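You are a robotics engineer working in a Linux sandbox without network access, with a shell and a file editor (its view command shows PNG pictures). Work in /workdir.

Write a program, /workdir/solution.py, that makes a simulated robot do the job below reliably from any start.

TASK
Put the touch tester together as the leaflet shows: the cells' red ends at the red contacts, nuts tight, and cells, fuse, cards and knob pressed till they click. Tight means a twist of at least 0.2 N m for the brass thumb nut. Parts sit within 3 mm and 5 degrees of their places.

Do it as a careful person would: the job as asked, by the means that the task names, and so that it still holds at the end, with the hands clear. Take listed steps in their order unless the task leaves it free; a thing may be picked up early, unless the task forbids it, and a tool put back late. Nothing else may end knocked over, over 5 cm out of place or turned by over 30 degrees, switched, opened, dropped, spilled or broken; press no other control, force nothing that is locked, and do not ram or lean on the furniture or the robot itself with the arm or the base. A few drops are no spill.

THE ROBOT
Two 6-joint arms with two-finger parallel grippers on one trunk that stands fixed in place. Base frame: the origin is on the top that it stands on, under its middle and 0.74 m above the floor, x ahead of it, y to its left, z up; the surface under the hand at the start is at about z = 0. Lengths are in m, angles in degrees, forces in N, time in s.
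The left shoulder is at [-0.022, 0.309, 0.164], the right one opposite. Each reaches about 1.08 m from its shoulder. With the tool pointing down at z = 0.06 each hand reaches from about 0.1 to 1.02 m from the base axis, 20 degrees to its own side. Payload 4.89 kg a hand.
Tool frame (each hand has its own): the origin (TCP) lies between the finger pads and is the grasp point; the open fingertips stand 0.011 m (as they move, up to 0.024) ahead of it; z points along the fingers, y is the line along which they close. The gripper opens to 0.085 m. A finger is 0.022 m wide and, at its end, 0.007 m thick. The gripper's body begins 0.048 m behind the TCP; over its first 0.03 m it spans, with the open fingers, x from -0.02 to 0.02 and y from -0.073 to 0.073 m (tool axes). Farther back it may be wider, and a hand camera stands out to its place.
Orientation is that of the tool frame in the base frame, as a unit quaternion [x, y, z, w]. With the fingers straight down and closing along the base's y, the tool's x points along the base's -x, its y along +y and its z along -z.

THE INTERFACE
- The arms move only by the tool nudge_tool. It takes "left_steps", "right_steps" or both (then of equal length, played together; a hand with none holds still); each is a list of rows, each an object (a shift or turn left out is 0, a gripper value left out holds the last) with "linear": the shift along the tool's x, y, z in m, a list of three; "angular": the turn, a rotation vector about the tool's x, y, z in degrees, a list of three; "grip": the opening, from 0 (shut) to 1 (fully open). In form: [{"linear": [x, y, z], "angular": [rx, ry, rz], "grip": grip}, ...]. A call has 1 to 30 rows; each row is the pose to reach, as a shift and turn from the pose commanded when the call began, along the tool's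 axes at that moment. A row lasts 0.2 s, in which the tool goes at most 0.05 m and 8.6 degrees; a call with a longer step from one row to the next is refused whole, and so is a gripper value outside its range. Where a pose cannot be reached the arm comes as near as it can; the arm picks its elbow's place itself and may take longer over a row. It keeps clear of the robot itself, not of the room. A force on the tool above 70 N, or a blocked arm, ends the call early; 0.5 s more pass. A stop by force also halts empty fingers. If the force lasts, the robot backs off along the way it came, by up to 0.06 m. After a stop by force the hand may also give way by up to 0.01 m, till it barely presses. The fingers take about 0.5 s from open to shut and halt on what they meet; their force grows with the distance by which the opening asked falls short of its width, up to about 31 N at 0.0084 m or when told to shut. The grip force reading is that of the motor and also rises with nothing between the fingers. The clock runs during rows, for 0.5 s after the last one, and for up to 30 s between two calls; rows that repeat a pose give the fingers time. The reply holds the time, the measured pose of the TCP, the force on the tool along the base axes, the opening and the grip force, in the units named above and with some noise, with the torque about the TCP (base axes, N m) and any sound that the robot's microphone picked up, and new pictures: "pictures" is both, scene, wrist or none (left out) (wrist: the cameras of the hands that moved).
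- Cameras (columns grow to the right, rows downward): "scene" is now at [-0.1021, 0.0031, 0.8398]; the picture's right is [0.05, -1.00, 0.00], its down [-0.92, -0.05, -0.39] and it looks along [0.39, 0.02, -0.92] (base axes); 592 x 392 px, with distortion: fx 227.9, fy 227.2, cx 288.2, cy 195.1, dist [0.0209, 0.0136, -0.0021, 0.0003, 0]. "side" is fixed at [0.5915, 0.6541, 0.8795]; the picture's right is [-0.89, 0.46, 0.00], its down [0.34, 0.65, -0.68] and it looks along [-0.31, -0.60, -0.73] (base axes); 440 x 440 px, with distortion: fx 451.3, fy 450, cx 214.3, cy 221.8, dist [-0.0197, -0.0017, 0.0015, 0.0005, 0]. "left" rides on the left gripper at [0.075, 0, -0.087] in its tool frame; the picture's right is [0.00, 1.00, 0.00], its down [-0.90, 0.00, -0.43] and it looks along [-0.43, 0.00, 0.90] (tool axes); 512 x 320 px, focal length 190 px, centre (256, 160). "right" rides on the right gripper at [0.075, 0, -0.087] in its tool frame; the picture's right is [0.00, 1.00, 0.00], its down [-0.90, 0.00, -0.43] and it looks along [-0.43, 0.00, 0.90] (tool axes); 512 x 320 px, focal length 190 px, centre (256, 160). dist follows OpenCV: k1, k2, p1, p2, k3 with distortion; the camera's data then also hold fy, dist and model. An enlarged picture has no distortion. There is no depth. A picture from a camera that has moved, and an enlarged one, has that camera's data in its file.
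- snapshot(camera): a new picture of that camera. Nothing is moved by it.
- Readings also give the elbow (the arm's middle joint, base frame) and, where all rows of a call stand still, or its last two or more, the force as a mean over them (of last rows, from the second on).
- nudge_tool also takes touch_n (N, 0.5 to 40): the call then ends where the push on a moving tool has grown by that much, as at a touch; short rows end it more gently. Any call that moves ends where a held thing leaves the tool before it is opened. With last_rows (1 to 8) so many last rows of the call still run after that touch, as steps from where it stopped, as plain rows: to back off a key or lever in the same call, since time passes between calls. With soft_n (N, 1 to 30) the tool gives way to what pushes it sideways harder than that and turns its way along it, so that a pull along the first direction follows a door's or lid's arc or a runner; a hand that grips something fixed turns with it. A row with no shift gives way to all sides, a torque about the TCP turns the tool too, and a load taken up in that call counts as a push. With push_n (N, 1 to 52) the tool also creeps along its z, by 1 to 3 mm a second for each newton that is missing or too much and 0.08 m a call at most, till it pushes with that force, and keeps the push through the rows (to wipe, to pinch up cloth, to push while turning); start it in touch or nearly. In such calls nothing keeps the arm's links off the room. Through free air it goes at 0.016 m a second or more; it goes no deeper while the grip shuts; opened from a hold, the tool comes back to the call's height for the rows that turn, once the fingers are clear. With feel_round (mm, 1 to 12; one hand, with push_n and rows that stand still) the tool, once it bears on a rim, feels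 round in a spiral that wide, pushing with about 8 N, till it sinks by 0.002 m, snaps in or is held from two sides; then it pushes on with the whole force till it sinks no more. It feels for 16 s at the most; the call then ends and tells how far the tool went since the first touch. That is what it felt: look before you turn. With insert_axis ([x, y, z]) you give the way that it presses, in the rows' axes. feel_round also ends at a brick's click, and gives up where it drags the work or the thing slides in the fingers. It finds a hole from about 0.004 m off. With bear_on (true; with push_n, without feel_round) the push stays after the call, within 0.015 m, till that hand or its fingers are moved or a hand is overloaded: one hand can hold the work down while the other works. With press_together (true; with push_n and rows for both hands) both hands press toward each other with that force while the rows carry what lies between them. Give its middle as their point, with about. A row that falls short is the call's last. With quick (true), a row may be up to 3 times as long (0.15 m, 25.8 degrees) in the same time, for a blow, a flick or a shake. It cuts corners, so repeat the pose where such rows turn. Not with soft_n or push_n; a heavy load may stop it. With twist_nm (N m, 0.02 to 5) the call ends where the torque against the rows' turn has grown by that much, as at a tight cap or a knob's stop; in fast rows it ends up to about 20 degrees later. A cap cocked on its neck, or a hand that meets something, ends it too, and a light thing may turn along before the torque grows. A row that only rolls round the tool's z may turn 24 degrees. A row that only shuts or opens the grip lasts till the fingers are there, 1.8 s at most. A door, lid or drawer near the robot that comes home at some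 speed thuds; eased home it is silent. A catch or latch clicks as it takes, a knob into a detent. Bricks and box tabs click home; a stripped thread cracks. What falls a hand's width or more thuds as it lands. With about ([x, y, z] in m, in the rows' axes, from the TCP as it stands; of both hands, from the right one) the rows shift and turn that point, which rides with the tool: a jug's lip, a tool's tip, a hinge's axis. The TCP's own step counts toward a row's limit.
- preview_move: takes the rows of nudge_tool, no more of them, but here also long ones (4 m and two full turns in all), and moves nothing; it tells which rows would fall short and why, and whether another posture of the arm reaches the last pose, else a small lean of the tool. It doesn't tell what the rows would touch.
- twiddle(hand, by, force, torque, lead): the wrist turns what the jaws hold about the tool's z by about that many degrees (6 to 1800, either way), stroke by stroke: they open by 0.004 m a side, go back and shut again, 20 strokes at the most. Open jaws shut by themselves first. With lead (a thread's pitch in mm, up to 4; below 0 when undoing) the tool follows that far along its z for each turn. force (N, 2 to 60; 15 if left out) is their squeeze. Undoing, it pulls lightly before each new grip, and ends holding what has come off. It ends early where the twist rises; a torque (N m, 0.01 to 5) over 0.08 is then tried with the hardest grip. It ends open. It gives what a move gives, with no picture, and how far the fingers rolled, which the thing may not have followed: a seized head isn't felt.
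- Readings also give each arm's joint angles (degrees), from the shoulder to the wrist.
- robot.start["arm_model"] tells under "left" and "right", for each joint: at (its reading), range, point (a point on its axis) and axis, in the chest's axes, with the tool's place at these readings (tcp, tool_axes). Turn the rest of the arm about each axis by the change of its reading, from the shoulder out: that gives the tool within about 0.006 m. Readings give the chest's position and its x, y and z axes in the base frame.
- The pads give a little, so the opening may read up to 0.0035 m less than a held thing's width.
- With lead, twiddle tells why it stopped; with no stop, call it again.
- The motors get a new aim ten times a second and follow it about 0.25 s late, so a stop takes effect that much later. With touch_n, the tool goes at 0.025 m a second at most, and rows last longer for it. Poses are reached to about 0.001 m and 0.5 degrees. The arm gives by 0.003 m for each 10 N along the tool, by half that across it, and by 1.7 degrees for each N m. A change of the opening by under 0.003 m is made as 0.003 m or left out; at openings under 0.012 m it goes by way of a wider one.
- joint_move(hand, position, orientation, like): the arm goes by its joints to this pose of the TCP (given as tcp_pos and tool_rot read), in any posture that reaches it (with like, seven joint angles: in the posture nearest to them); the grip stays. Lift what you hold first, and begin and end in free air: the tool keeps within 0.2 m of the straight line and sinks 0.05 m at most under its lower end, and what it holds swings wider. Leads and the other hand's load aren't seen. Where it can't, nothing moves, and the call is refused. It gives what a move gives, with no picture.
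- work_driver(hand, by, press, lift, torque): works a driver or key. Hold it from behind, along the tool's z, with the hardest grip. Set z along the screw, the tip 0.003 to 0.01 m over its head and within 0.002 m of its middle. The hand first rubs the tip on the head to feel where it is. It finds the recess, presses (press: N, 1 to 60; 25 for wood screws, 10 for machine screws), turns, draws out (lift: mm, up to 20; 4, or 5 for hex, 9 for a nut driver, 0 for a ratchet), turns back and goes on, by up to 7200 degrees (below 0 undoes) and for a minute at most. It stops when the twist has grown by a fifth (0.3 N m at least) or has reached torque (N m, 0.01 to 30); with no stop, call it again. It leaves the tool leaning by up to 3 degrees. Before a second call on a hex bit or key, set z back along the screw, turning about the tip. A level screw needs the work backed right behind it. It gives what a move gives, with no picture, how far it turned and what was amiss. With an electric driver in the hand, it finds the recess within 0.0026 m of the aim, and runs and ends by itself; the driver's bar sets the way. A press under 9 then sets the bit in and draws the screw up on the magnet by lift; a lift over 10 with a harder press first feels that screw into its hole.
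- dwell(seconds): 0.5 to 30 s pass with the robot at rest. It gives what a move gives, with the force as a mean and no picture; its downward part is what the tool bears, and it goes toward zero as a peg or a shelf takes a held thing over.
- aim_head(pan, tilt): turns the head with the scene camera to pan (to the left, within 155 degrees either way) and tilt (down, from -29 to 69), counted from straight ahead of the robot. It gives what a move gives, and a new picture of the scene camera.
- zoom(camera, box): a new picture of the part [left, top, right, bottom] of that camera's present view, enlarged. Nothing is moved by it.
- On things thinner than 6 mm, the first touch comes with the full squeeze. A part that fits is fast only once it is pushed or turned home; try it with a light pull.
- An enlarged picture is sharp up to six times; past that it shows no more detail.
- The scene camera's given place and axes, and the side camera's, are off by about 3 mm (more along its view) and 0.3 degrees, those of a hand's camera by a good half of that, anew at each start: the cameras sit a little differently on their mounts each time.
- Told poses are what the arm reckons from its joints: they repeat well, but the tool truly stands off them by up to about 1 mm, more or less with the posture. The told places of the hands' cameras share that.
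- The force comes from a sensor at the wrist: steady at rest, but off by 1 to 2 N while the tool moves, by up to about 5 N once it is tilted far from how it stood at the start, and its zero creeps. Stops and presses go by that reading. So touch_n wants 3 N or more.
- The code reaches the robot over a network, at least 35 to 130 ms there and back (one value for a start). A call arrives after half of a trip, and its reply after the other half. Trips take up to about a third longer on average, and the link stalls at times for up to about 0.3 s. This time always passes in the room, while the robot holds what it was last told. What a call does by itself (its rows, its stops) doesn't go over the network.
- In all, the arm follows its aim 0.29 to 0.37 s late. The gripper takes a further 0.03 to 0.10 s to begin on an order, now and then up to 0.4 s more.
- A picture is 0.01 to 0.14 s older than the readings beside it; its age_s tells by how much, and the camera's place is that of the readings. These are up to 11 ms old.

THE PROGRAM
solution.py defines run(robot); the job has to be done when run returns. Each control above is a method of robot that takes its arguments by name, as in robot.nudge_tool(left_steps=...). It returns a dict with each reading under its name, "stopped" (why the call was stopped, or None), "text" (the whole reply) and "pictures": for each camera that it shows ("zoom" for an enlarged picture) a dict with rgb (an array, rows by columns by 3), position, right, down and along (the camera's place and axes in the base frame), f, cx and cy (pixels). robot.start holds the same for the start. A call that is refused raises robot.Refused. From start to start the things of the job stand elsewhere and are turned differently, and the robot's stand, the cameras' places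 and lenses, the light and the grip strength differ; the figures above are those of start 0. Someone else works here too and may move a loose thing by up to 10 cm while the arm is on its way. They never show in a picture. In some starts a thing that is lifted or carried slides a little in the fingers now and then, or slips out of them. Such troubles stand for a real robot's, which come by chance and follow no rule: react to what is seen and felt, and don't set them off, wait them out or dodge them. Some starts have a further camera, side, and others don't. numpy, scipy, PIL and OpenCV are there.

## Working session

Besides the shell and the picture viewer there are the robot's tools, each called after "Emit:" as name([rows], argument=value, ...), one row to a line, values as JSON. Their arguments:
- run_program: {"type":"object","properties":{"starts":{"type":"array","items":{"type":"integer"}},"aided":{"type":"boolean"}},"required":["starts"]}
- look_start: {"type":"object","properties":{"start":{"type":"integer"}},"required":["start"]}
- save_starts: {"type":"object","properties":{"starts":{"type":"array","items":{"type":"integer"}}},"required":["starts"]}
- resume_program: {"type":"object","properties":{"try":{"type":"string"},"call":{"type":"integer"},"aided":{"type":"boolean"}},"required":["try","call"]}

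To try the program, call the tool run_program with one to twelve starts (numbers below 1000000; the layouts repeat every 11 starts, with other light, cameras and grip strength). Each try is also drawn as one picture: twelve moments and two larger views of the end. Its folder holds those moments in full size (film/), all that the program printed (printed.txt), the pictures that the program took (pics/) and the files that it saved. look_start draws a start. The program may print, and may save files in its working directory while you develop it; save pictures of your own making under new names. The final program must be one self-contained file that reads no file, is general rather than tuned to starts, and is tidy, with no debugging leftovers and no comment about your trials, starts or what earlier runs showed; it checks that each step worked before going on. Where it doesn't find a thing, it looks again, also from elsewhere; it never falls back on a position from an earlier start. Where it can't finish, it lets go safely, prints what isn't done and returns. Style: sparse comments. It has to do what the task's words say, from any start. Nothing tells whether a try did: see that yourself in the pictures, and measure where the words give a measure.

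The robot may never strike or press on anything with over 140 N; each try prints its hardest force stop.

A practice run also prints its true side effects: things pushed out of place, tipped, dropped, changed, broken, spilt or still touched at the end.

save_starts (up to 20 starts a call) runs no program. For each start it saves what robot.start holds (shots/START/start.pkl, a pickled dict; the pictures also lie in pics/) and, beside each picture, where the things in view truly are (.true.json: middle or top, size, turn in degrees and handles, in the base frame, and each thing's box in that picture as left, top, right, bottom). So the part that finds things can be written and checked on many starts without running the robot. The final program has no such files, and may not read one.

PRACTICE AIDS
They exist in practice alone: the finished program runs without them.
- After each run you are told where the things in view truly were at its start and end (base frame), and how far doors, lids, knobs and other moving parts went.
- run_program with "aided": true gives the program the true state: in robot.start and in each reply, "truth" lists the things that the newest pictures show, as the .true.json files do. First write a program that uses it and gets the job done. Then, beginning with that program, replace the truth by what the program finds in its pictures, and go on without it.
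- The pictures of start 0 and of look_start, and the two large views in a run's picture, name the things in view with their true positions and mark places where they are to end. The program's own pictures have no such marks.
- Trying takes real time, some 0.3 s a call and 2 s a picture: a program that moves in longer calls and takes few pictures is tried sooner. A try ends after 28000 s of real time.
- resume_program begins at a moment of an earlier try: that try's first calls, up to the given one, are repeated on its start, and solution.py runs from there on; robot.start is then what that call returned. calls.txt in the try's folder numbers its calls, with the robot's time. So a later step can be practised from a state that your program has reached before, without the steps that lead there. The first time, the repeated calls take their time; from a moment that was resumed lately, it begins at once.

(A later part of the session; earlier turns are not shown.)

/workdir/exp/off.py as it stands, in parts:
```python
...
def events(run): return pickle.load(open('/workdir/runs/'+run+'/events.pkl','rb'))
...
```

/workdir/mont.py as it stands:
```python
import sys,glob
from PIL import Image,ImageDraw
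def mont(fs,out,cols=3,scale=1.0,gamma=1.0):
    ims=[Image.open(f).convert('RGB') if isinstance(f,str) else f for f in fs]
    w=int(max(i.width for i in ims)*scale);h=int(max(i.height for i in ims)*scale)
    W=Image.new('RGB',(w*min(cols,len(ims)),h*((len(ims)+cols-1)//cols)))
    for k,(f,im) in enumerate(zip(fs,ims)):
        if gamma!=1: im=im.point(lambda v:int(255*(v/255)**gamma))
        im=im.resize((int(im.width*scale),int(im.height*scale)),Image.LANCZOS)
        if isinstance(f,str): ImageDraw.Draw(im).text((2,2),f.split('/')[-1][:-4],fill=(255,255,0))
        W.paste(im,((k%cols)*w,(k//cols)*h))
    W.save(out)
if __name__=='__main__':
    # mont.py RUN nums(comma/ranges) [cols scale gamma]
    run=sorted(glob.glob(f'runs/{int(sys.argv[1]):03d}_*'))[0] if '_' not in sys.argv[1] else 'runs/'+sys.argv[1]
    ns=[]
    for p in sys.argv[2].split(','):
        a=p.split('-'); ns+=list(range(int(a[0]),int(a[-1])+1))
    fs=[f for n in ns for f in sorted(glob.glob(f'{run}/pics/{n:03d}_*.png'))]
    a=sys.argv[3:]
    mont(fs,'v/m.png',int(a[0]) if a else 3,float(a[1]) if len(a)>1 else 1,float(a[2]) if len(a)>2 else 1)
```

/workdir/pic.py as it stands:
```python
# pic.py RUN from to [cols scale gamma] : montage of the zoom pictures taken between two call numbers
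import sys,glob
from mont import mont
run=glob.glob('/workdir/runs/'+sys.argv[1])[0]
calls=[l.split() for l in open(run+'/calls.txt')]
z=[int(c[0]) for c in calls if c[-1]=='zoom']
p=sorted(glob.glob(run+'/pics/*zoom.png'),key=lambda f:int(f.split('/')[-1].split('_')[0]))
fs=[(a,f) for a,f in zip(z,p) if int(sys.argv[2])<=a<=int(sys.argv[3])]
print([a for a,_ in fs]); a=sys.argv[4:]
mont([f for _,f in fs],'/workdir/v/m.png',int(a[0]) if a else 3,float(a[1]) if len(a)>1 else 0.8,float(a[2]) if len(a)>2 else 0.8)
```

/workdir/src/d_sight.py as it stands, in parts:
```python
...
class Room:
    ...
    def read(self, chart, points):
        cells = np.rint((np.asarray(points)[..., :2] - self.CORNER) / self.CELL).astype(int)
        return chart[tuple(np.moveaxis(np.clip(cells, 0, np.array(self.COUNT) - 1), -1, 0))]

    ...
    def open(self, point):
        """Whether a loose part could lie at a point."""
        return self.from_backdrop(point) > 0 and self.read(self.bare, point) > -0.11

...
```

```bash
cd /workdir && cat > /tmp/a.py <<'E'
exec(open('/workdir/exp/off.py').read())
last=None
for e in events('032_start51'):
    t=[(n[:5],(np.array(c)*1000).round().astype(int).tolist()) for n,c,y in e['truth'] if 'card' in n and 'holder' not in n]
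    if t!=last and e['n']>700 and e['n']<1150: print(e['n'],e['by'],t)
    last=t
E
python /tmp/a.py | cut -c1-170; sed -n 192,206p runs/032_start51/log.txt | cut -c1-150
```

```text
807 search [('red m', [331, 197, 4]), ('blue ', [372, -76, 26]), ('yello', [374, -45, 26]), ('white', [373, 51, 26])]
963 register [('red m', [331, 197, 4]), ('blue ', [277, 139, 100]), ('yello', [374, -45, 26]), ('white', [373, 51, 26])]
967 gauge [('red m', [331, 197, 4]), ('blue ', [245, 168, 80]), ('yello', [374, -45, 26]), ('white', [373, 51, 26])]
977 register [('red m', [331, 197, 4]), ('blue ', [245, 168, 41]), ('yello', [374, -45, 26]), ('white', [373, 51, 26])]
1027 search [('red m', [331, 197, 4]), ('blue ', [245, 167, 41]), ('yello', [291, 160, 65]), ('white', [259, 357, 4])]
1048 register [('red m', [331, 197, 4]), ('blue ', [245, 167, 41]), ('yello', [280, 112, 101]), ('white', [259, 357, 4])]
1052 gauge [('red m', [331, 197, 4]), ('blue ', [245, 167, 41]), ('yello', [248, 140, 80]), ('white', [259, 357, 4])]
1062 register [('red m', [331, 197, 4]), ('blue ', [245, 168, 41]), ('yello', [248, 140, 41]), ('white', [259, 357, 4])]
== f5 937
== s8 937
## 8 blue card
 [946] inspect blue card right True [371.8 -77.2   4.9] [ -1.   -0.9 -90.2] err [-0.2 -0.8 -0.1]
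 [957] took left w8.1/8.2 lean 1 c3
 [963] unit moved [0.2 1.1 0.3] [ 0.  -0.1 -0.1]
 [967] gauge 0.71 slide [0.2 0.  0.3] [ 0.  -0.3 -0. ] err [ 0.4 -0.2  0.4]
  [971] nudge_tool | heard: snap
 [971] insert True touch [ 0.3 -0.3 -0.4] F [-2.4  0.9 10.9] end [ 0.3 -0.3 -0.4] F [-2.4  0.9 10.9] heard: snap
 [984] pressed left h -1.0 clicked True
== s9 984
## 9 yellow card
 [994] inspect yellow card right True [373.9 -44.6   3.3] [ 1.8 -1.8 89.6] err [-0.  -0.4 -1.7]
 [1007] took left w8.1/8.2 lean 2 c5
  [1012] nudge_tool | heard: thud
```

```bash
cd /workdir && sed -n 984,1016p runs/032_start51/calls.txt | tr '\n' ';'; python pic.py 032_start51 940 1027 4 0.75
```

```text
984 1733.1 s nudge_tool;985 1733.3 s preview_move;986 1736.6 s nudge_tool;987 1737.7 s nudge_tool;988 1737.9 s preview_move;989 1741.8 s nudge_tool;990 1743.0 s nudge_tool;991 1743.1 s zoom;992 1743.3 s preview_move;993 1745.5 s nudge_tool;994 1745.6 s zoom;995 1747.7 s preview_move;996 1752.6 s nudge_tool;997 1753.7 s nudge_tool;998 1755.5 s nudge_tool;999 1755.6 s preview_move;1000 1759.7 s nudge_tool;1001 1760.8 s nudge_tool;1002 1761.0 s zoom;1003 1762.4 s nudge_tool;1004 1763.7 s nudge_tool;1005 1766.4 s nudge_tool;1006 1768.1 s nudge_tool;1007 1770.2 s nudge_tool;1008 1770.5 s preview_move;1009 1773.4 s nudge_tool;1010 1773.5 s zoom;1011 1773.7 s preview_move;1012 1774.8 s nudge_tool;1013 1776.5 s nudge_tool;1014 1777.7 s dwell;1015 1778.8 s dwell;1016 1779.0 s preview_move;[943, 946, 952, 960, 963, 967, 977, 991, 994, 1002, 1010, 1018, 1019, 1020, 1021, 1024, 1025, 1026, 1027]
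```

View /workdir/v/m.png

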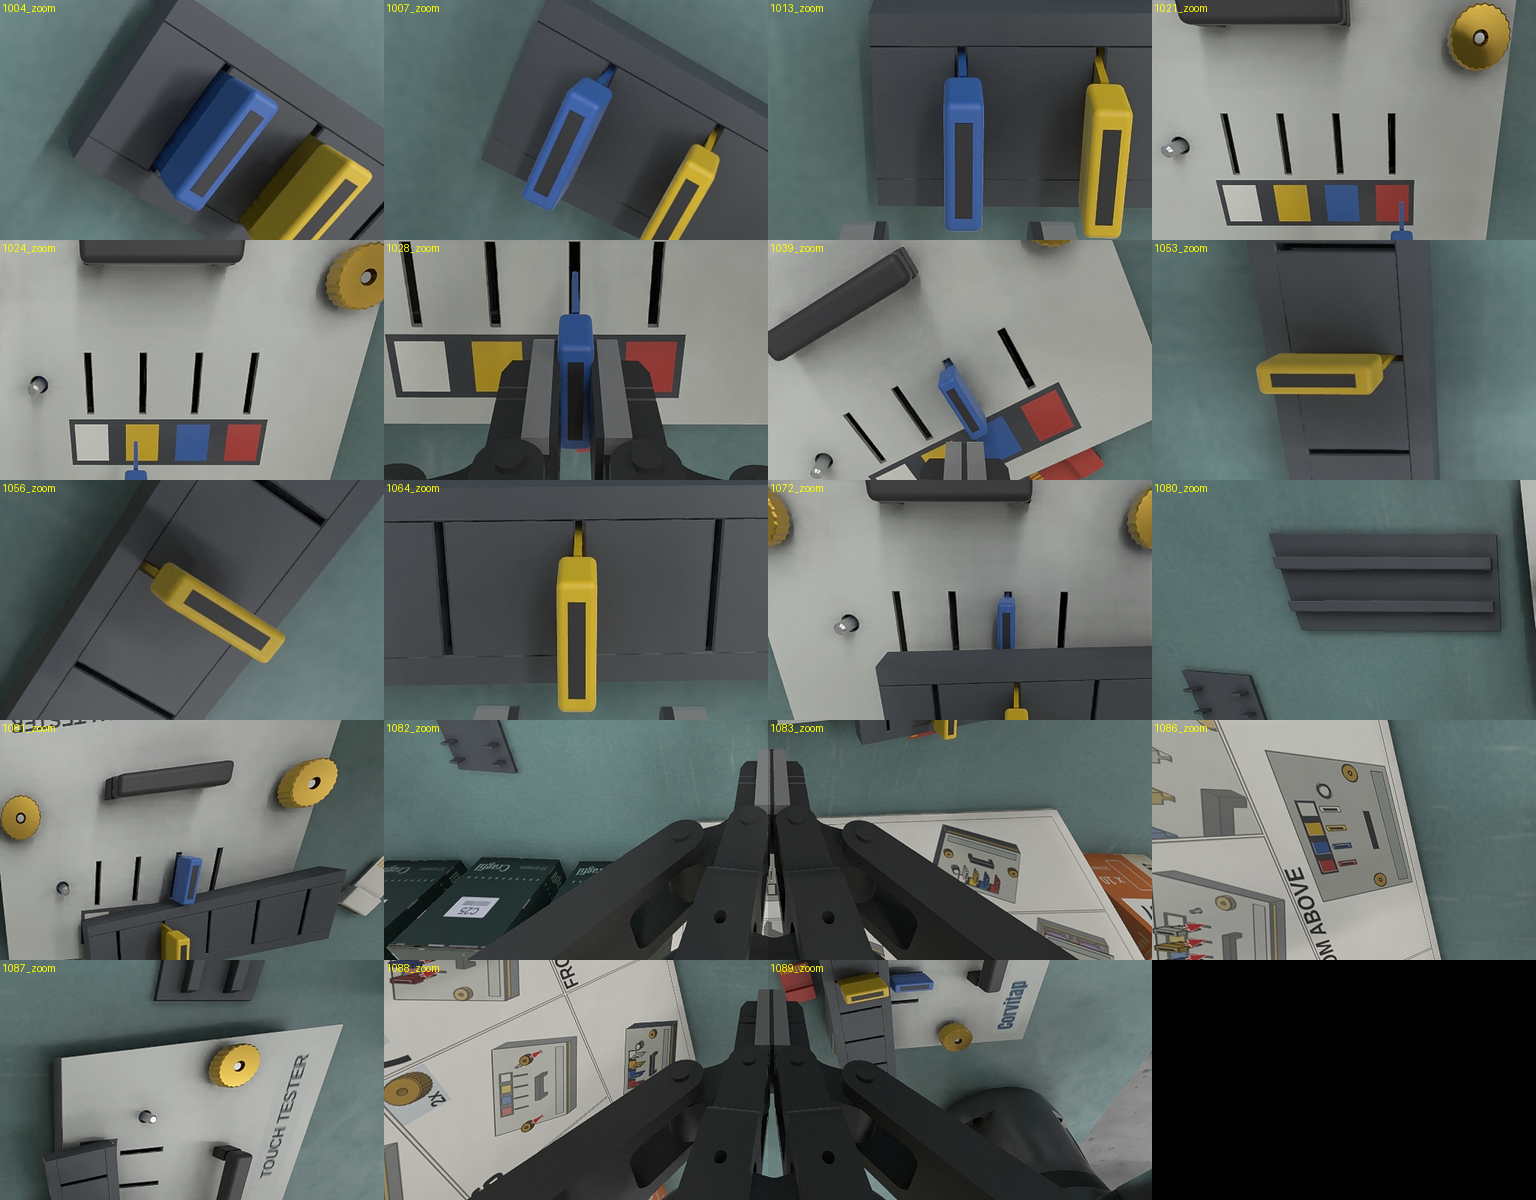

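```bash
cd /workdir && wc -l src/*.py && cat build.sh
```

```text
   325 src/a_geom.py
   149 src/b_parts.py
   112 src/b_partskinds.py
   403 src/c_arms.py
   411 src/d_sight.py
   166 src/e_job.py
   298 src/f_plan.py
   159 src/g_work.py
   317 src/h_job.py
  2340 total
#!/bin/sh
# build.sh [extra files]  -> solution.py
cat src/[a-z]_*.py "$@" > solution.py && python -c "import ast;ast.parse(open('solution.py').read())" && wc -l solution.py
```

```bash
cd /workdir && cat src/g_work.py
```

```text
# ---------------------------------------------------------------- handling the parts

SLIDES = ((0, 0, 0), (4, 0, 0), (-4, 0, 0), (0, 5, 0), (0, 0, 9), (0, 0, -9))


class Hands(Bench):
    """Takes, carries and lets go."""

    def sharpen(self, arm, thing):
        """A last look before a grip, from the posture that will take the thing."""
        view = self.study(arm, thing, thing.bounds(0.008))
        if not shows([view], thing.kind, thing.T):
            raise Setback(f"the {thing.kind.name} is no longer where it was")
        T, score = refine([view], thing.kind, thing.T, (3, 3, 0.1, 0.5, 0.5, 1.5), 1.8 * MM)
        if score > 0.25 and gap(T, thing.T)[0] < 4 * MM:
            thing.T = at_rest(thing.kind, T)

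    def close_on(self, arm, thing, grip):
        arm.fingers(0)
        if not grip.holds(arm):
            thing.misses += arm.width < 1
            arm.fingers(min(grip.width + 14, 85))
            raise Setback(f"the {thing.kind.name} did not come between the pads")
        self.room.remove(thing, lifted=True)
        thing.misses, thing.bumps = 0, []
        arm.load, arm.grasp = (thing, squared(inv(arm.T) @ thing.T, grip)), grip

    def take(self, arm, thing, grip, way):
        turn = inv(thing.T) @ way.part
        self.use(arm).fingers(way.opening)
        self.tried[arm, grip] += 1
        if not arm.go(shifted(way.T, EZ * RISE), [way.T]):
            self.tried[arm] += 1
            raise Setback(f"there is no way to the {thing.kind.name}")
        self.sharpen(arm, thing)
        thing.T = thing.T @ turn
        goal = thing.T @ grip.T
        try:
            arm.line(arm.sink(goal, (0.042, 0.034)), 0.004, hold=1, touch_n=6)
            if arm.T[2, 3] - goal[2, 3] > 2.5 * MM:
                ends = apply(arm.T, [p for p in pad_points(arm.width) if p[2] > (tip(arm.width) - 7) * MM])
                suspect = self.room.from_rests(ends) < 2 * MM
                thing.bumps.append(ends[suspect] if suspect.any() else ends)
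                thing.doubts = max(0, thing.doubts) + 1
                raise Setback(f"the fingers met something beside the {thing.kind.name}")
            self.close_on(arm, thing, grip)
        finally:
            self.lift(arm)
        still_held(arm)

    def lift(self, arm):
        """Goes straight up, or first a little aside where the load would catch on something."""
        start, options = arm.aim.copy(), [EZ * 0]
        if arm.load:
            options += [rot(EZ * a) @ EX * r for r in (0.008, 0.016, 0.028, 0.045) for a in range(0, 360, 30)]
        paths = [[shifted(start, EZ * z + k * aside) for z, k in ((0.012, 0), (0.018, 1), (RISE, 1), (0.09, 1))]
                 for aside in options]

        def room(path):
            poses = np.vstack([straight(a, b, 0.008) for a, b in zip(path, path[1:])])
            if arm.load is None or not within_limits(arm.chain.solve(poses)).all():
                return -1.0
            points = arm.balls(poses, arm.width, arm.load)[0][:, -len(arm.load[0].kind.hull):]
            return min(0.005, self.room.distance(points.reshape(-1, 3), (Room.RESTS, Room.TABLE)).min())

        path = paths[0] if room(paths[0]) > 0.002 else max(paths, key=room)
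        arm.play([T for a, b in zip([start] + path, path[:3]) for T in straight(a, b, 0.008)[1:]])

    def gauge(self, arm):
        """Looks how the load really sits between the pads, where it may have slid."""
        thing, held = still_held(arm)
        thing.T, kind = arm.T @ held, thing.kind
        view = arm.look(np.vstack([apply(thing.T, kind.hull) + (0, 0, z) for z in (0.004, -0.008)]), 1.2)
        pivot = pose(apply(held, arm.grasp.centre))
        slack = (4, 0.3, 4, 0.5, 6, 5 if len(kind.phases) > 1 else 0.5)
        fits = []
        for x, z, turn in SLIDES:
            start = view.tool @ pivot @ at(x, 0, z, rot(EY * turn)) @ inv(pivot) @ held
            T, score = refine([view], kind, start, slack, 1.5 * MM, view.tool[:3, :3], kind.shape)
            fits.append((score * agreement([view], kind, T[None])[0] ** 0.3 - 0.03 * bool(fits), T))
        score, T = max(fits, key=lambda f: f[0])
        # One picture tells little about a shift along its line of sight, unless the thing has plainly slid.
        centre = apply(T, arm.grasp.centre)
        ray, slide = unit(centre - view.eye), centre - apply(view.tool @ held, arm.grasp.centre)
        trust = np.clip(np.linalg.norm(np.cross(slide, ray)) / (2.5 * MM), 0.25, 1)
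        arm.load = (thing, inv(view.tool) @ shifted(T, -(1 - trust) * (slide @ ray) * ray))
        return score

    def pass_on(self, giver, grip):
        """The other hand takes the load over."""
        taker, (thing, held) = giver.other, giver.load
        opening = grip.width + 9
        taker.fingers(opening)
        for hold, meet in itertools.islice(meetings(giver, held, grip), 8):
            if self.use(giver).go(hold) and taker.go(meet @ at(z=-55), [meet]):
                break
        else:
            raise Setback("the hands cannot meet")
        self.gauge(giver)
        thing.T, views = giver.T @ giver.load[1], []
        for side in (-28, 28):
            spot = meet @ at(0, side, -50)
            if taker.free(spot[None])[0]:
                taker.line(spot, hold=1)
                views.append(taker.look(thing.bounds(0.006), 1.1))
                views[-1].screens.append((finger_shape(giver.width), giver.T))
        T, score = refine(views, thing.kind, thing.T, (2, 2, 2, 1, 1, 1), 2 * MM, shape=thing.kind.shape)
        if score > 0.25 and gap(T, thing.T)[0] < 4 * MM:
            thing.T = T
        goal = pose((thing.T @ grip.T)[:3, 3], meet[:3, :3])
        taker.line(goal @ at(z=-22))
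        taker.line(goal, 0.004, hold=1, touch_n=4)
        taker.fingers(0)
        if not grip.holds(taker):
            taker.fingers(opening)
            taker.line(meet @ at(z=-55))
            raise Setback(f"the {thing.kind.name} was missed in passing it on")
        taker.load, taker.grasp, giver.load = (thing, squared(inv(taker.T) @ thing.T, grip)), grip, None
        giver.fingers(giver.width + 9)
        giver.line(giver.aim @ at(z=-55))
        self.use(taker)

    def let_go(self, arm, opening):
        thing, held = arm.load
        thing.T = arm.T @ held
        arm.fingers(opening)
        arm.load = None
        self.room.things.append(thing)

    def lay_down(self, arm, ways):
        """Puts the load on the mat by the first of some ways that is open."""
        thing = arm.load[0]
        self.use(arm)
        way = next((w for w in itertools.islice(filter(None, ways), 6) if arm.go(shifted(w.T, EZ * RISE), [w.T])), None)
        if way is None:
            raise Setback(f"there is nowhere to lay the {thing.kind.name} down")
        self.gauge(arm)
        goal = shifted(way.T, -EZ * apply(way.T @ arm.load[1], thing.kind.hull)[:, 2].min())
        arm.line(shifted(goal, EZ * 0.022), 0.008)
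        arm.line(shifted(goal, -EZ * min(0.003, max(0.0, apply(goal, pad_points(arm.width))[:, 2].min()))), 0.0015, touch_n=4)
        still_held(arm)
        self.let_go(arm, way.opening)
        self.lift(arm)


def still_held(arm):
    if not arm.grasp.holds(arm):
        raise Setback(f"the {arm.load[0].kind.name} slipped out of the fingers")
    return arm.load


def squared(held, grip):
    """Where a thing's pose in the tool frame ends up once the pads have centred it."""
    closing = held[:3, :3] @ grip.T[:3, 1]
    centre = apply(held, grip.centre)
    R = rot(np.degrees(np.cross(closing, EY))) @ held[:3, :3]
    return pose(centre * (1, 0, 1) - R @ grip.centre, R)
```

```bash
cd /workdir && cat src/h_job.py
```

```text
# ---------------------------------------------------------------- the assembly

STEPS = [("board", BOARD_SEAT), *[("cell", at(x, y, 21)) for x, y in CELL_BAYS], ("fuse", at(0, -52, 10)),
         ("cover", COVER_SEAT), *[("nut", at(x, y, DECK)) for x, y in STUDS],
         *[(colour + " card", at(x, 30, 20)) for colour, x in zip(CARD_COLOURS, SLOTS)], ("knob", at(*SHAFT, 41))]
ROUNDS = 16
TWIST = 0.3


class Job(Hands):
    def __init__(self, robot):
        super().__init__(robot)
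        self.chassis = self.worker = None
        self.unsure, self.pending = False, list(STEPS)

    def members(self):
        return [self.chassis] + [thing for thing in self.room.things if thing.seat is not None]

    def face(self):
        """The part by which the tester is recognised."""
        return next((thing for thing in self.members() if thing.kind.name == "cover"), self.chassis)

    def move_tester(self, T):
        change = T @ inv(self.face().T)
        for thing in self.members():
            thing.T = change @ thing.T

    def planner(self, thing, seat):
        return Planner(self.arms, thing, self.chassis.T @ seat, self.tried)

    def fetch(self, thing, seat):
        """Returns the arm that holds the part ready, or None if it was laid down for a better grip."""
        plans = self.planner(thing, seat).plans()
        if not plans:
            thing.doubts += 1
            raise Setback(f"the {thing.kind.name} cannot be gripped where it lies")
        plan = plans[0]
        self.take(plan.arm, thing, plan.grip, plan.take)
        if plan.staging:
            self.lay_down(plan.arm, itertools.chain([plan.put], self.planner(thing, seat).berths(plan.arm, plan.grip)))
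            return None
        if plan.meeting:
            self.pass_on(plan.arm, plan.meeting)
            return plan.arm.other
        return plan.arm

    def regard(self, arm, thing, seat, *subjects):
        """A picture of a part's seat and the tester round it."""
        points = apply(self.chassis.T @ seat, thing.kind.shape.middle * (1, 1, 0) + ring(0, 0, thing.kind.reach + 0.035, 0, 8))
        return self.behold(arm, points, self.chassis, self.face(), *subjects)

    def register(self, views):
        """Sees exactly where the tester stands."""
        face = self.face()
        slack = (3, 3, 1.0 if len(views) > 1 else 0.05, 0.1, 0.1, 1)
        T, score = max((fit(views, face.kind.shape, face.T, slack, width) for width in (4, 9)), key=lambda f: f[1])
        if score < 0.35:
            self.unsure = True
            raise Setback("the tester is no longer where it was")
        self.move_tester(T)

    def find_tester(self):
        face, rest = self.face(), [t for t in self.room.things if t not in self.members()]
        for _ in range(3):
            arm = self.nearer(face.middle)[0]
            views = self.close_views(arm, face.middle, 0.27, arm.overview)
            for mark, T in locate(views, face.kind, rest, lambda p: math.dist(p[:2], face.middle[:2]) < 0.25, 2)[:1]:
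                if mark > 0.2:
                    self.move_tester(flat(T[:3, 3] * (1, 1, 0) + EZ * face.T[2, 3], heading(T[:3, 0])))
                    self.room.add(self.chassis, views)
                    self.unsure = False
                    return
            self.move_tester(self.search(face.kind, None, rest))
        raise Impasse("the tester cannot be made out")

    def aim_at(self, arm, way, seat):
        """Brings the load over the tester and looks past it at its seat."""
        thing, views = arm.load[0], []
        how, level = fitting(thing), frame(-EZ, way.T[:3, 0])
        for aside in (*how.asides, (0, 0)):
            spot = shifted(way.T, EZ * how.hover + level[:, :2] @ aside * MM)
            if len(views) < 2 and arm.go(spot):
                still_held(arm)
                views.append(self.regard(arm, thing, seat))
        if not views:
            raise Setback(f"there is no way to the seat of the {thing.kind.name}")
        self.register(views)
        if thing.kind.name in PIN_ENDS:
            T, score = fit(views, PIN_ENDS[thing.kind.name], self.chassis.T @ seat, (1.5, 1.5, 0.5, 0, 0, 0), 5)
            return inv(self.chassis.T) @ T if score > 0.4 and gap(T, self.chassis.T @ seat)[0] < 2 * MM else seat
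        return seat

    def insert(self, arm, place):
        """Lowers the load into its seat; False if it came down on something else."""
        thing = arm.load[0]
        how = fitting(thing)
        if not arm.go(shifted(place @ inv(arm.load[1]), EZ * how.hover)):
            raise Setback(f"there is no way to the seat of the {thing.kind.name}")
        arm.line(shifted(arm.aim, EZ * min(0.0, how.entry + 0.02 - how.hover)), 0.008, hold=1)
        self.gauge(arm)
        goal, arm.sounds = place @ inv(arm.load[1]), ""
        aim = arm.sink(goal, how.entry + np.array([0.014, 0.009, 0.004]))
        arm.line(shifted(aim, -EZ * 0.004), 0.0015, hold=1, touch_n=how.push)
        if how.inside < arm.T[2, 3] - goal[2, 3] < how.entry + 0.004 and arm.grasp.holds(arm):
            arm.play([arm.aim] * 4, push_n=how.push + 2, feel_round=3, insert_axis=(-arm.aim[2, :3]).tolist())
        still_held(arm)
        if arm.T[2, 3] - goal[2, 3] > how.inside:
            arm.line(shifted(arm.aim, EZ * (goal[2, 3] + how.hover - arm.aim[2, 3])), 0.006)
            return False
        return True

    def deliver(self, arm, seat):
        """Puts the load into its seat and lets go, or else lays it down again."""
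        thing = arm.load[0]
        self.use(arm)
        for _ in range(3):
            way = self.planner(thing, seat).put(arm, arm.grasp)
            if not way:
                break
            turn = pose(R=(inv(self.chassis.T @ seat) @ way.part)[:3, :3])
            exact = self.aim_at(arm, way, seat)
            if self.insert(arm, self.chassis.T @ exact @ turn):
                self.let_go(arm, way.opening)
                thing.seat, thing.T, thing.clicked = seat, self.chassis.T @ exact, "snap" in arm.sounds
                arm.line(shifted(arm.aim, EZ * 0.035), 0.008)
                self.worker = arm
                return thing
        self.lay_down(arm, self.planner(thing, seat).berths(arm, arm.grasp))
        raise Setback(f"the {thing.kind.name} would not go into its seat")

    def observe(self, thing, views):
        """Where a part stands, as a pose in its seat's frame; None if it is not seen there."""
        kind = thing.kind
        screens = [[s for s in view.screens if s[1] is not thing.T] for view in views]
        if thing is not self.face():
            self.register(views)
        for view, others in zip(views, screens):
            view.screens = others + [(t.kind.shape, t.T) for t in {self.face()} - {thing}]
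        seat, aside = self.chassis.T @ thing.seat, 2.0 if len(views) > 1 else 0.6
        T, score = max((refine(views, kind, shifted(seat, EZ * z), (aside, aside, 5, 2, 2, 5), 1.5 * MM)
                        for z in (0.0, fitting(thing).inside * 0.7)), key=lambda f: f[1])
        return inv(seat) @ T if score > 0.25 and shows(views, kind, T) else None

    def sits(self, thing, seat):
        """Whether a part stands in its seat, if not yet all the way down."""
        how, place = fitting(thing), inv(self.chassis.T @ seat) @ thing.T
        turned = min(gap(place, turn)[1] for turn in how.turns) if thing.kind.axis is None else \
            angle(place[:3, :3] @ thing.kind.axis, thing.kind.axis)
        return np.linalg.norm(place[:2, 3]) < 3 * MM and -3 * MM < place[2, 3] < how.inside + 1 * MM and \
            turned < min(8, 200 * MM / thing.kind.reach)

    def doubt(self, thing):
        """Takes a part for loose again, to be looked at first."""
        thing.seat, thing.doubts = None, -2
        raise Setback(f"the {thing.kind.name} does not seem to sit in its seat")

    def press(self, thing):
        """Presses a part home with shut fingers until it has clicked."""
        how, name = fitting(thing), thing.kind.name
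        options = [(way.cost + grip.cost + 30 * (arm is not self.worker), arm, shifted(way.T, -EZ * 2 * MM))
                   for grip in grips((EY, [-EZ], (0, 0, how.top / MM + 2), 0, 0, 0), tilts=(0, 15, -15, 28))
                   for arm in self.arms if (way := reach(arm, thing, grip, thing.T @ turns(EZ, range(0, 360, 15)), 0.04, True))]
        for _, arm, goal in sorted(options, key=lambda o: o[0])[:6]:
            self.use(arm).fingers(0)
            if arm.go(shifted(goal, EZ * 0.04), [goal]):
                break
        else:
            raise Setback(f"there is no way to press the {name}")
        self.worker, arm.sounds, goal = arm, "", inv(thing.T) @ goal
        self.register([self.regard(arm, thing, thing.seat)])
        goal = thing.T @ goal
        aim = arm.sink(goal, (0.028, 0.02))

        def feel_top():
            arm.line(shifted(aim, -EZ * 0.005), 0.001, hold=1, touch_n=4)
            return arm.T[2, 3] - goal[2, 3]

        height = feel_top()
        standing = -3.5 * MM < height < how.inside + 3 * MM
        for firm in (False, True, True) if standing else ():
            arm.line(shifted(aim, -EZ * 0.016), 0.002, touch_n=40)
            if firm:
                arm.play([arm.aim] * 12, push_n=52)
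            thing.clicked |= "snap" in arm.sounds
            arm.line(shifted(aim, EZ * (arm.T[2, 3] - goal[2, 3] + 0.006)), 0.005)
            height = feel_top()
            if thing.clicked and height < 1.8 * MM:
                break
        arm.line(shifted(aim, EZ * 0.04), 0.008)
        self.height = height
        if not standing or height < -3.5 * MM:
            thing.misses += height < 0
            self.doubt(thing)
        if height > 2.2 * MM:
            raise Setback(f"the {name} has not clicked home")

    def sweeps(self, thing):
        """Arms, upright tool poses on a nut's axis and the degrees that they can roll from there, the best first."""
        centre = apply(self.chassis.T @ thing.seat, (0, 0, (4 + tip(25.4)) * MM))
        poses = pose(centre, DOWN) @ turns(EZ, range(0, 360, 15))
        options = []
        for arm in self.arms:
            q = arm.chain.solve(poses)
            if np.isfinite(q).all():
                gaps = np.minimum(arm.own_gaps(q, 40, None, arm.other.at_home) + 0.004,
                                  arm.room_gaps(q, 40, skip=self.members(), pads=False) - 0.008)
                gaps[~within_limits(q)] = -1
                for start, stroke in itertools.product(range(24), (10, 6, 3)):
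                    window = np.arange(start - 3, start + stroke + 3) % 24
                    if gaps[window].min() > 0 and np.abs(np.diff(q[window, 5])).max() < 20:
                        worth = stroke + 100 * min(gaps[window].min(), 0.03) + 3 * (arm is self.worker)
                        options.append((worth - 0.002 * abs(q[window, 5].mean()), arm, poses[start], 15 * stroke))
        return [option[1:] for option in sorted(options, key=lambda o: -o[0])]

    def tighten(self, thing):
        """Runs a nut down its stud and tightens it."""
        for arm, start, stroke in self.sweeps(thing)[:8]:
            self.use(arm).fingers(36)
            if arm.go(shifted(start, EZ * 0.035), [start]):
                break
        else:
            raise Setback("there is no room to turn the nut")
        self.worker, start, firm = arm, inv(self.chassis.T) @ start, False
        for _ in range(14 + 2400 // stroke * (stroke < 150)):
            views = []
            for roll in (min(stroke, 90), 0):
                arm.roll_to(shifted(self.chassis.T @ start, EZ * 0.035) @ pose(R=rot(EZ * roll)))
                views.append(self.regard(arm, thing, thing.seat))
            place = self.observe(thing, views)
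            if place is None:
                self.doubt(thing)
            self.height = place[2, 3]
            if firm and place[2, 3] < 1.8 * MM:
                return
            goal = shifted(self.chassis.T @ start, self.chassis.T[:3, :3] @ np.clip(place[:3, 3], (-1, -1, 0), (1, 1, 0.007)))
            arm.line(arm.sink(goal, (0.025, 0.018)), 0.004, hold=1, touch_n=6)
            text = arm.call("twiddle", hand=arm.name, by=900 if stroke == 150 else stroke, torque=TWIST, lead=1.0)["text"]
            rolled = re.search(r"fingers rolled: *(-?[\d.]+)", text)
            firm = "rose to the torque" in text and rolled is not None and float(rolled[1]) < 30
            arm.aim = arm.T.copy()
            arm.line(shifted(arm.aim, EZ * 0.03), 0.008, width=36)
        raise Setback("the nut has not come tight on the cover")

    def finish(self, thing):
        if fitting(thing).top:
            self.press(thing)
        elif thing.kind.name == "nut":
            self.tighten(thing)
        elif self.worker:
            place = self.observe(thing, [self.regard(self.worker, thing, thing.seat)])
            if place is None or np.linalg.norm(place[:3, 3]) > 2.8 * MM or gap(place, np.eye(4))[1] > 2.5:
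                self.doubt(thing)

    def recover(self):
        """Notes what has left the fingers."""
        for arm in self.arms:
            arm.pause()
            if arm.load and not arm.grasp.holds(arm):
                thing, held = arm.load
                self.last_seen[thing.kind.name] = apply(arm.T @ held, thing.kind.shape.middle)
                arm.load = None

    def place(self, name, seat):
        """Gets a part into its seat and returns it; None if it has only been brought nearer to that."""
        arm = next((a for a in self.arms if a.load), None)
        if arm is None:
            thing = self.find(name, [shifted(self.chassis.T @ seat, EZ * z) for z in (0.002, 0.006)])
            if self.sits(thing, seat):
                thing.seat, thing.T, self.worker = seat, self.chassis.T @ seat, None
                return thing
            arm = self.fetch(thing, seat)
        return arm and self.deliver(arm, seat)

    def install(self, name, seat):
        self.tried.clear()
        for _ in range(ROUNDS):
            try:
                if self.unsure:
                    self.find_tester()
                thing = next((t for t in self.room.things if t.seat is seat), None) or self.place(name, seat)
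                if thing:
                    return self.finish(thing)
            except Setback as setback:
                print(f"Trying again: {setback}.")
                self.recover()
        raise Impasse(f"the {name} could not be fitted")

    def assemble(self):
        self.prepare()
        self.survey()
        self.chassis = self.find("chassis")
        while self.pending:
            self.install(*self.pending[0])
            self.pending.pop(0)

    def withdraw(self):
        """Lets go of anything still held and takes both hands away."""
        self.recover()
        for arm in self.arms * 2:
            try:
                if arm.load:
                    self.lay_down(arm, self.planner(arm.load[0], np.eye(4)).berths(arm, arm.grasp))
                self.park(arm)
            except Setback as setback:
                print(f"In leaving: {setback}.")
                self.recover()


def run(robot):
    job = Job(robot)
    try:
        job.assemble()
    except (Impasse, Setback, robot.Refused) as trouble:
        print(f"Stopped: {trouble}. Not fitted: {', '.join(name for name, _ in job.pending)}.")
    job.withdraw()
```

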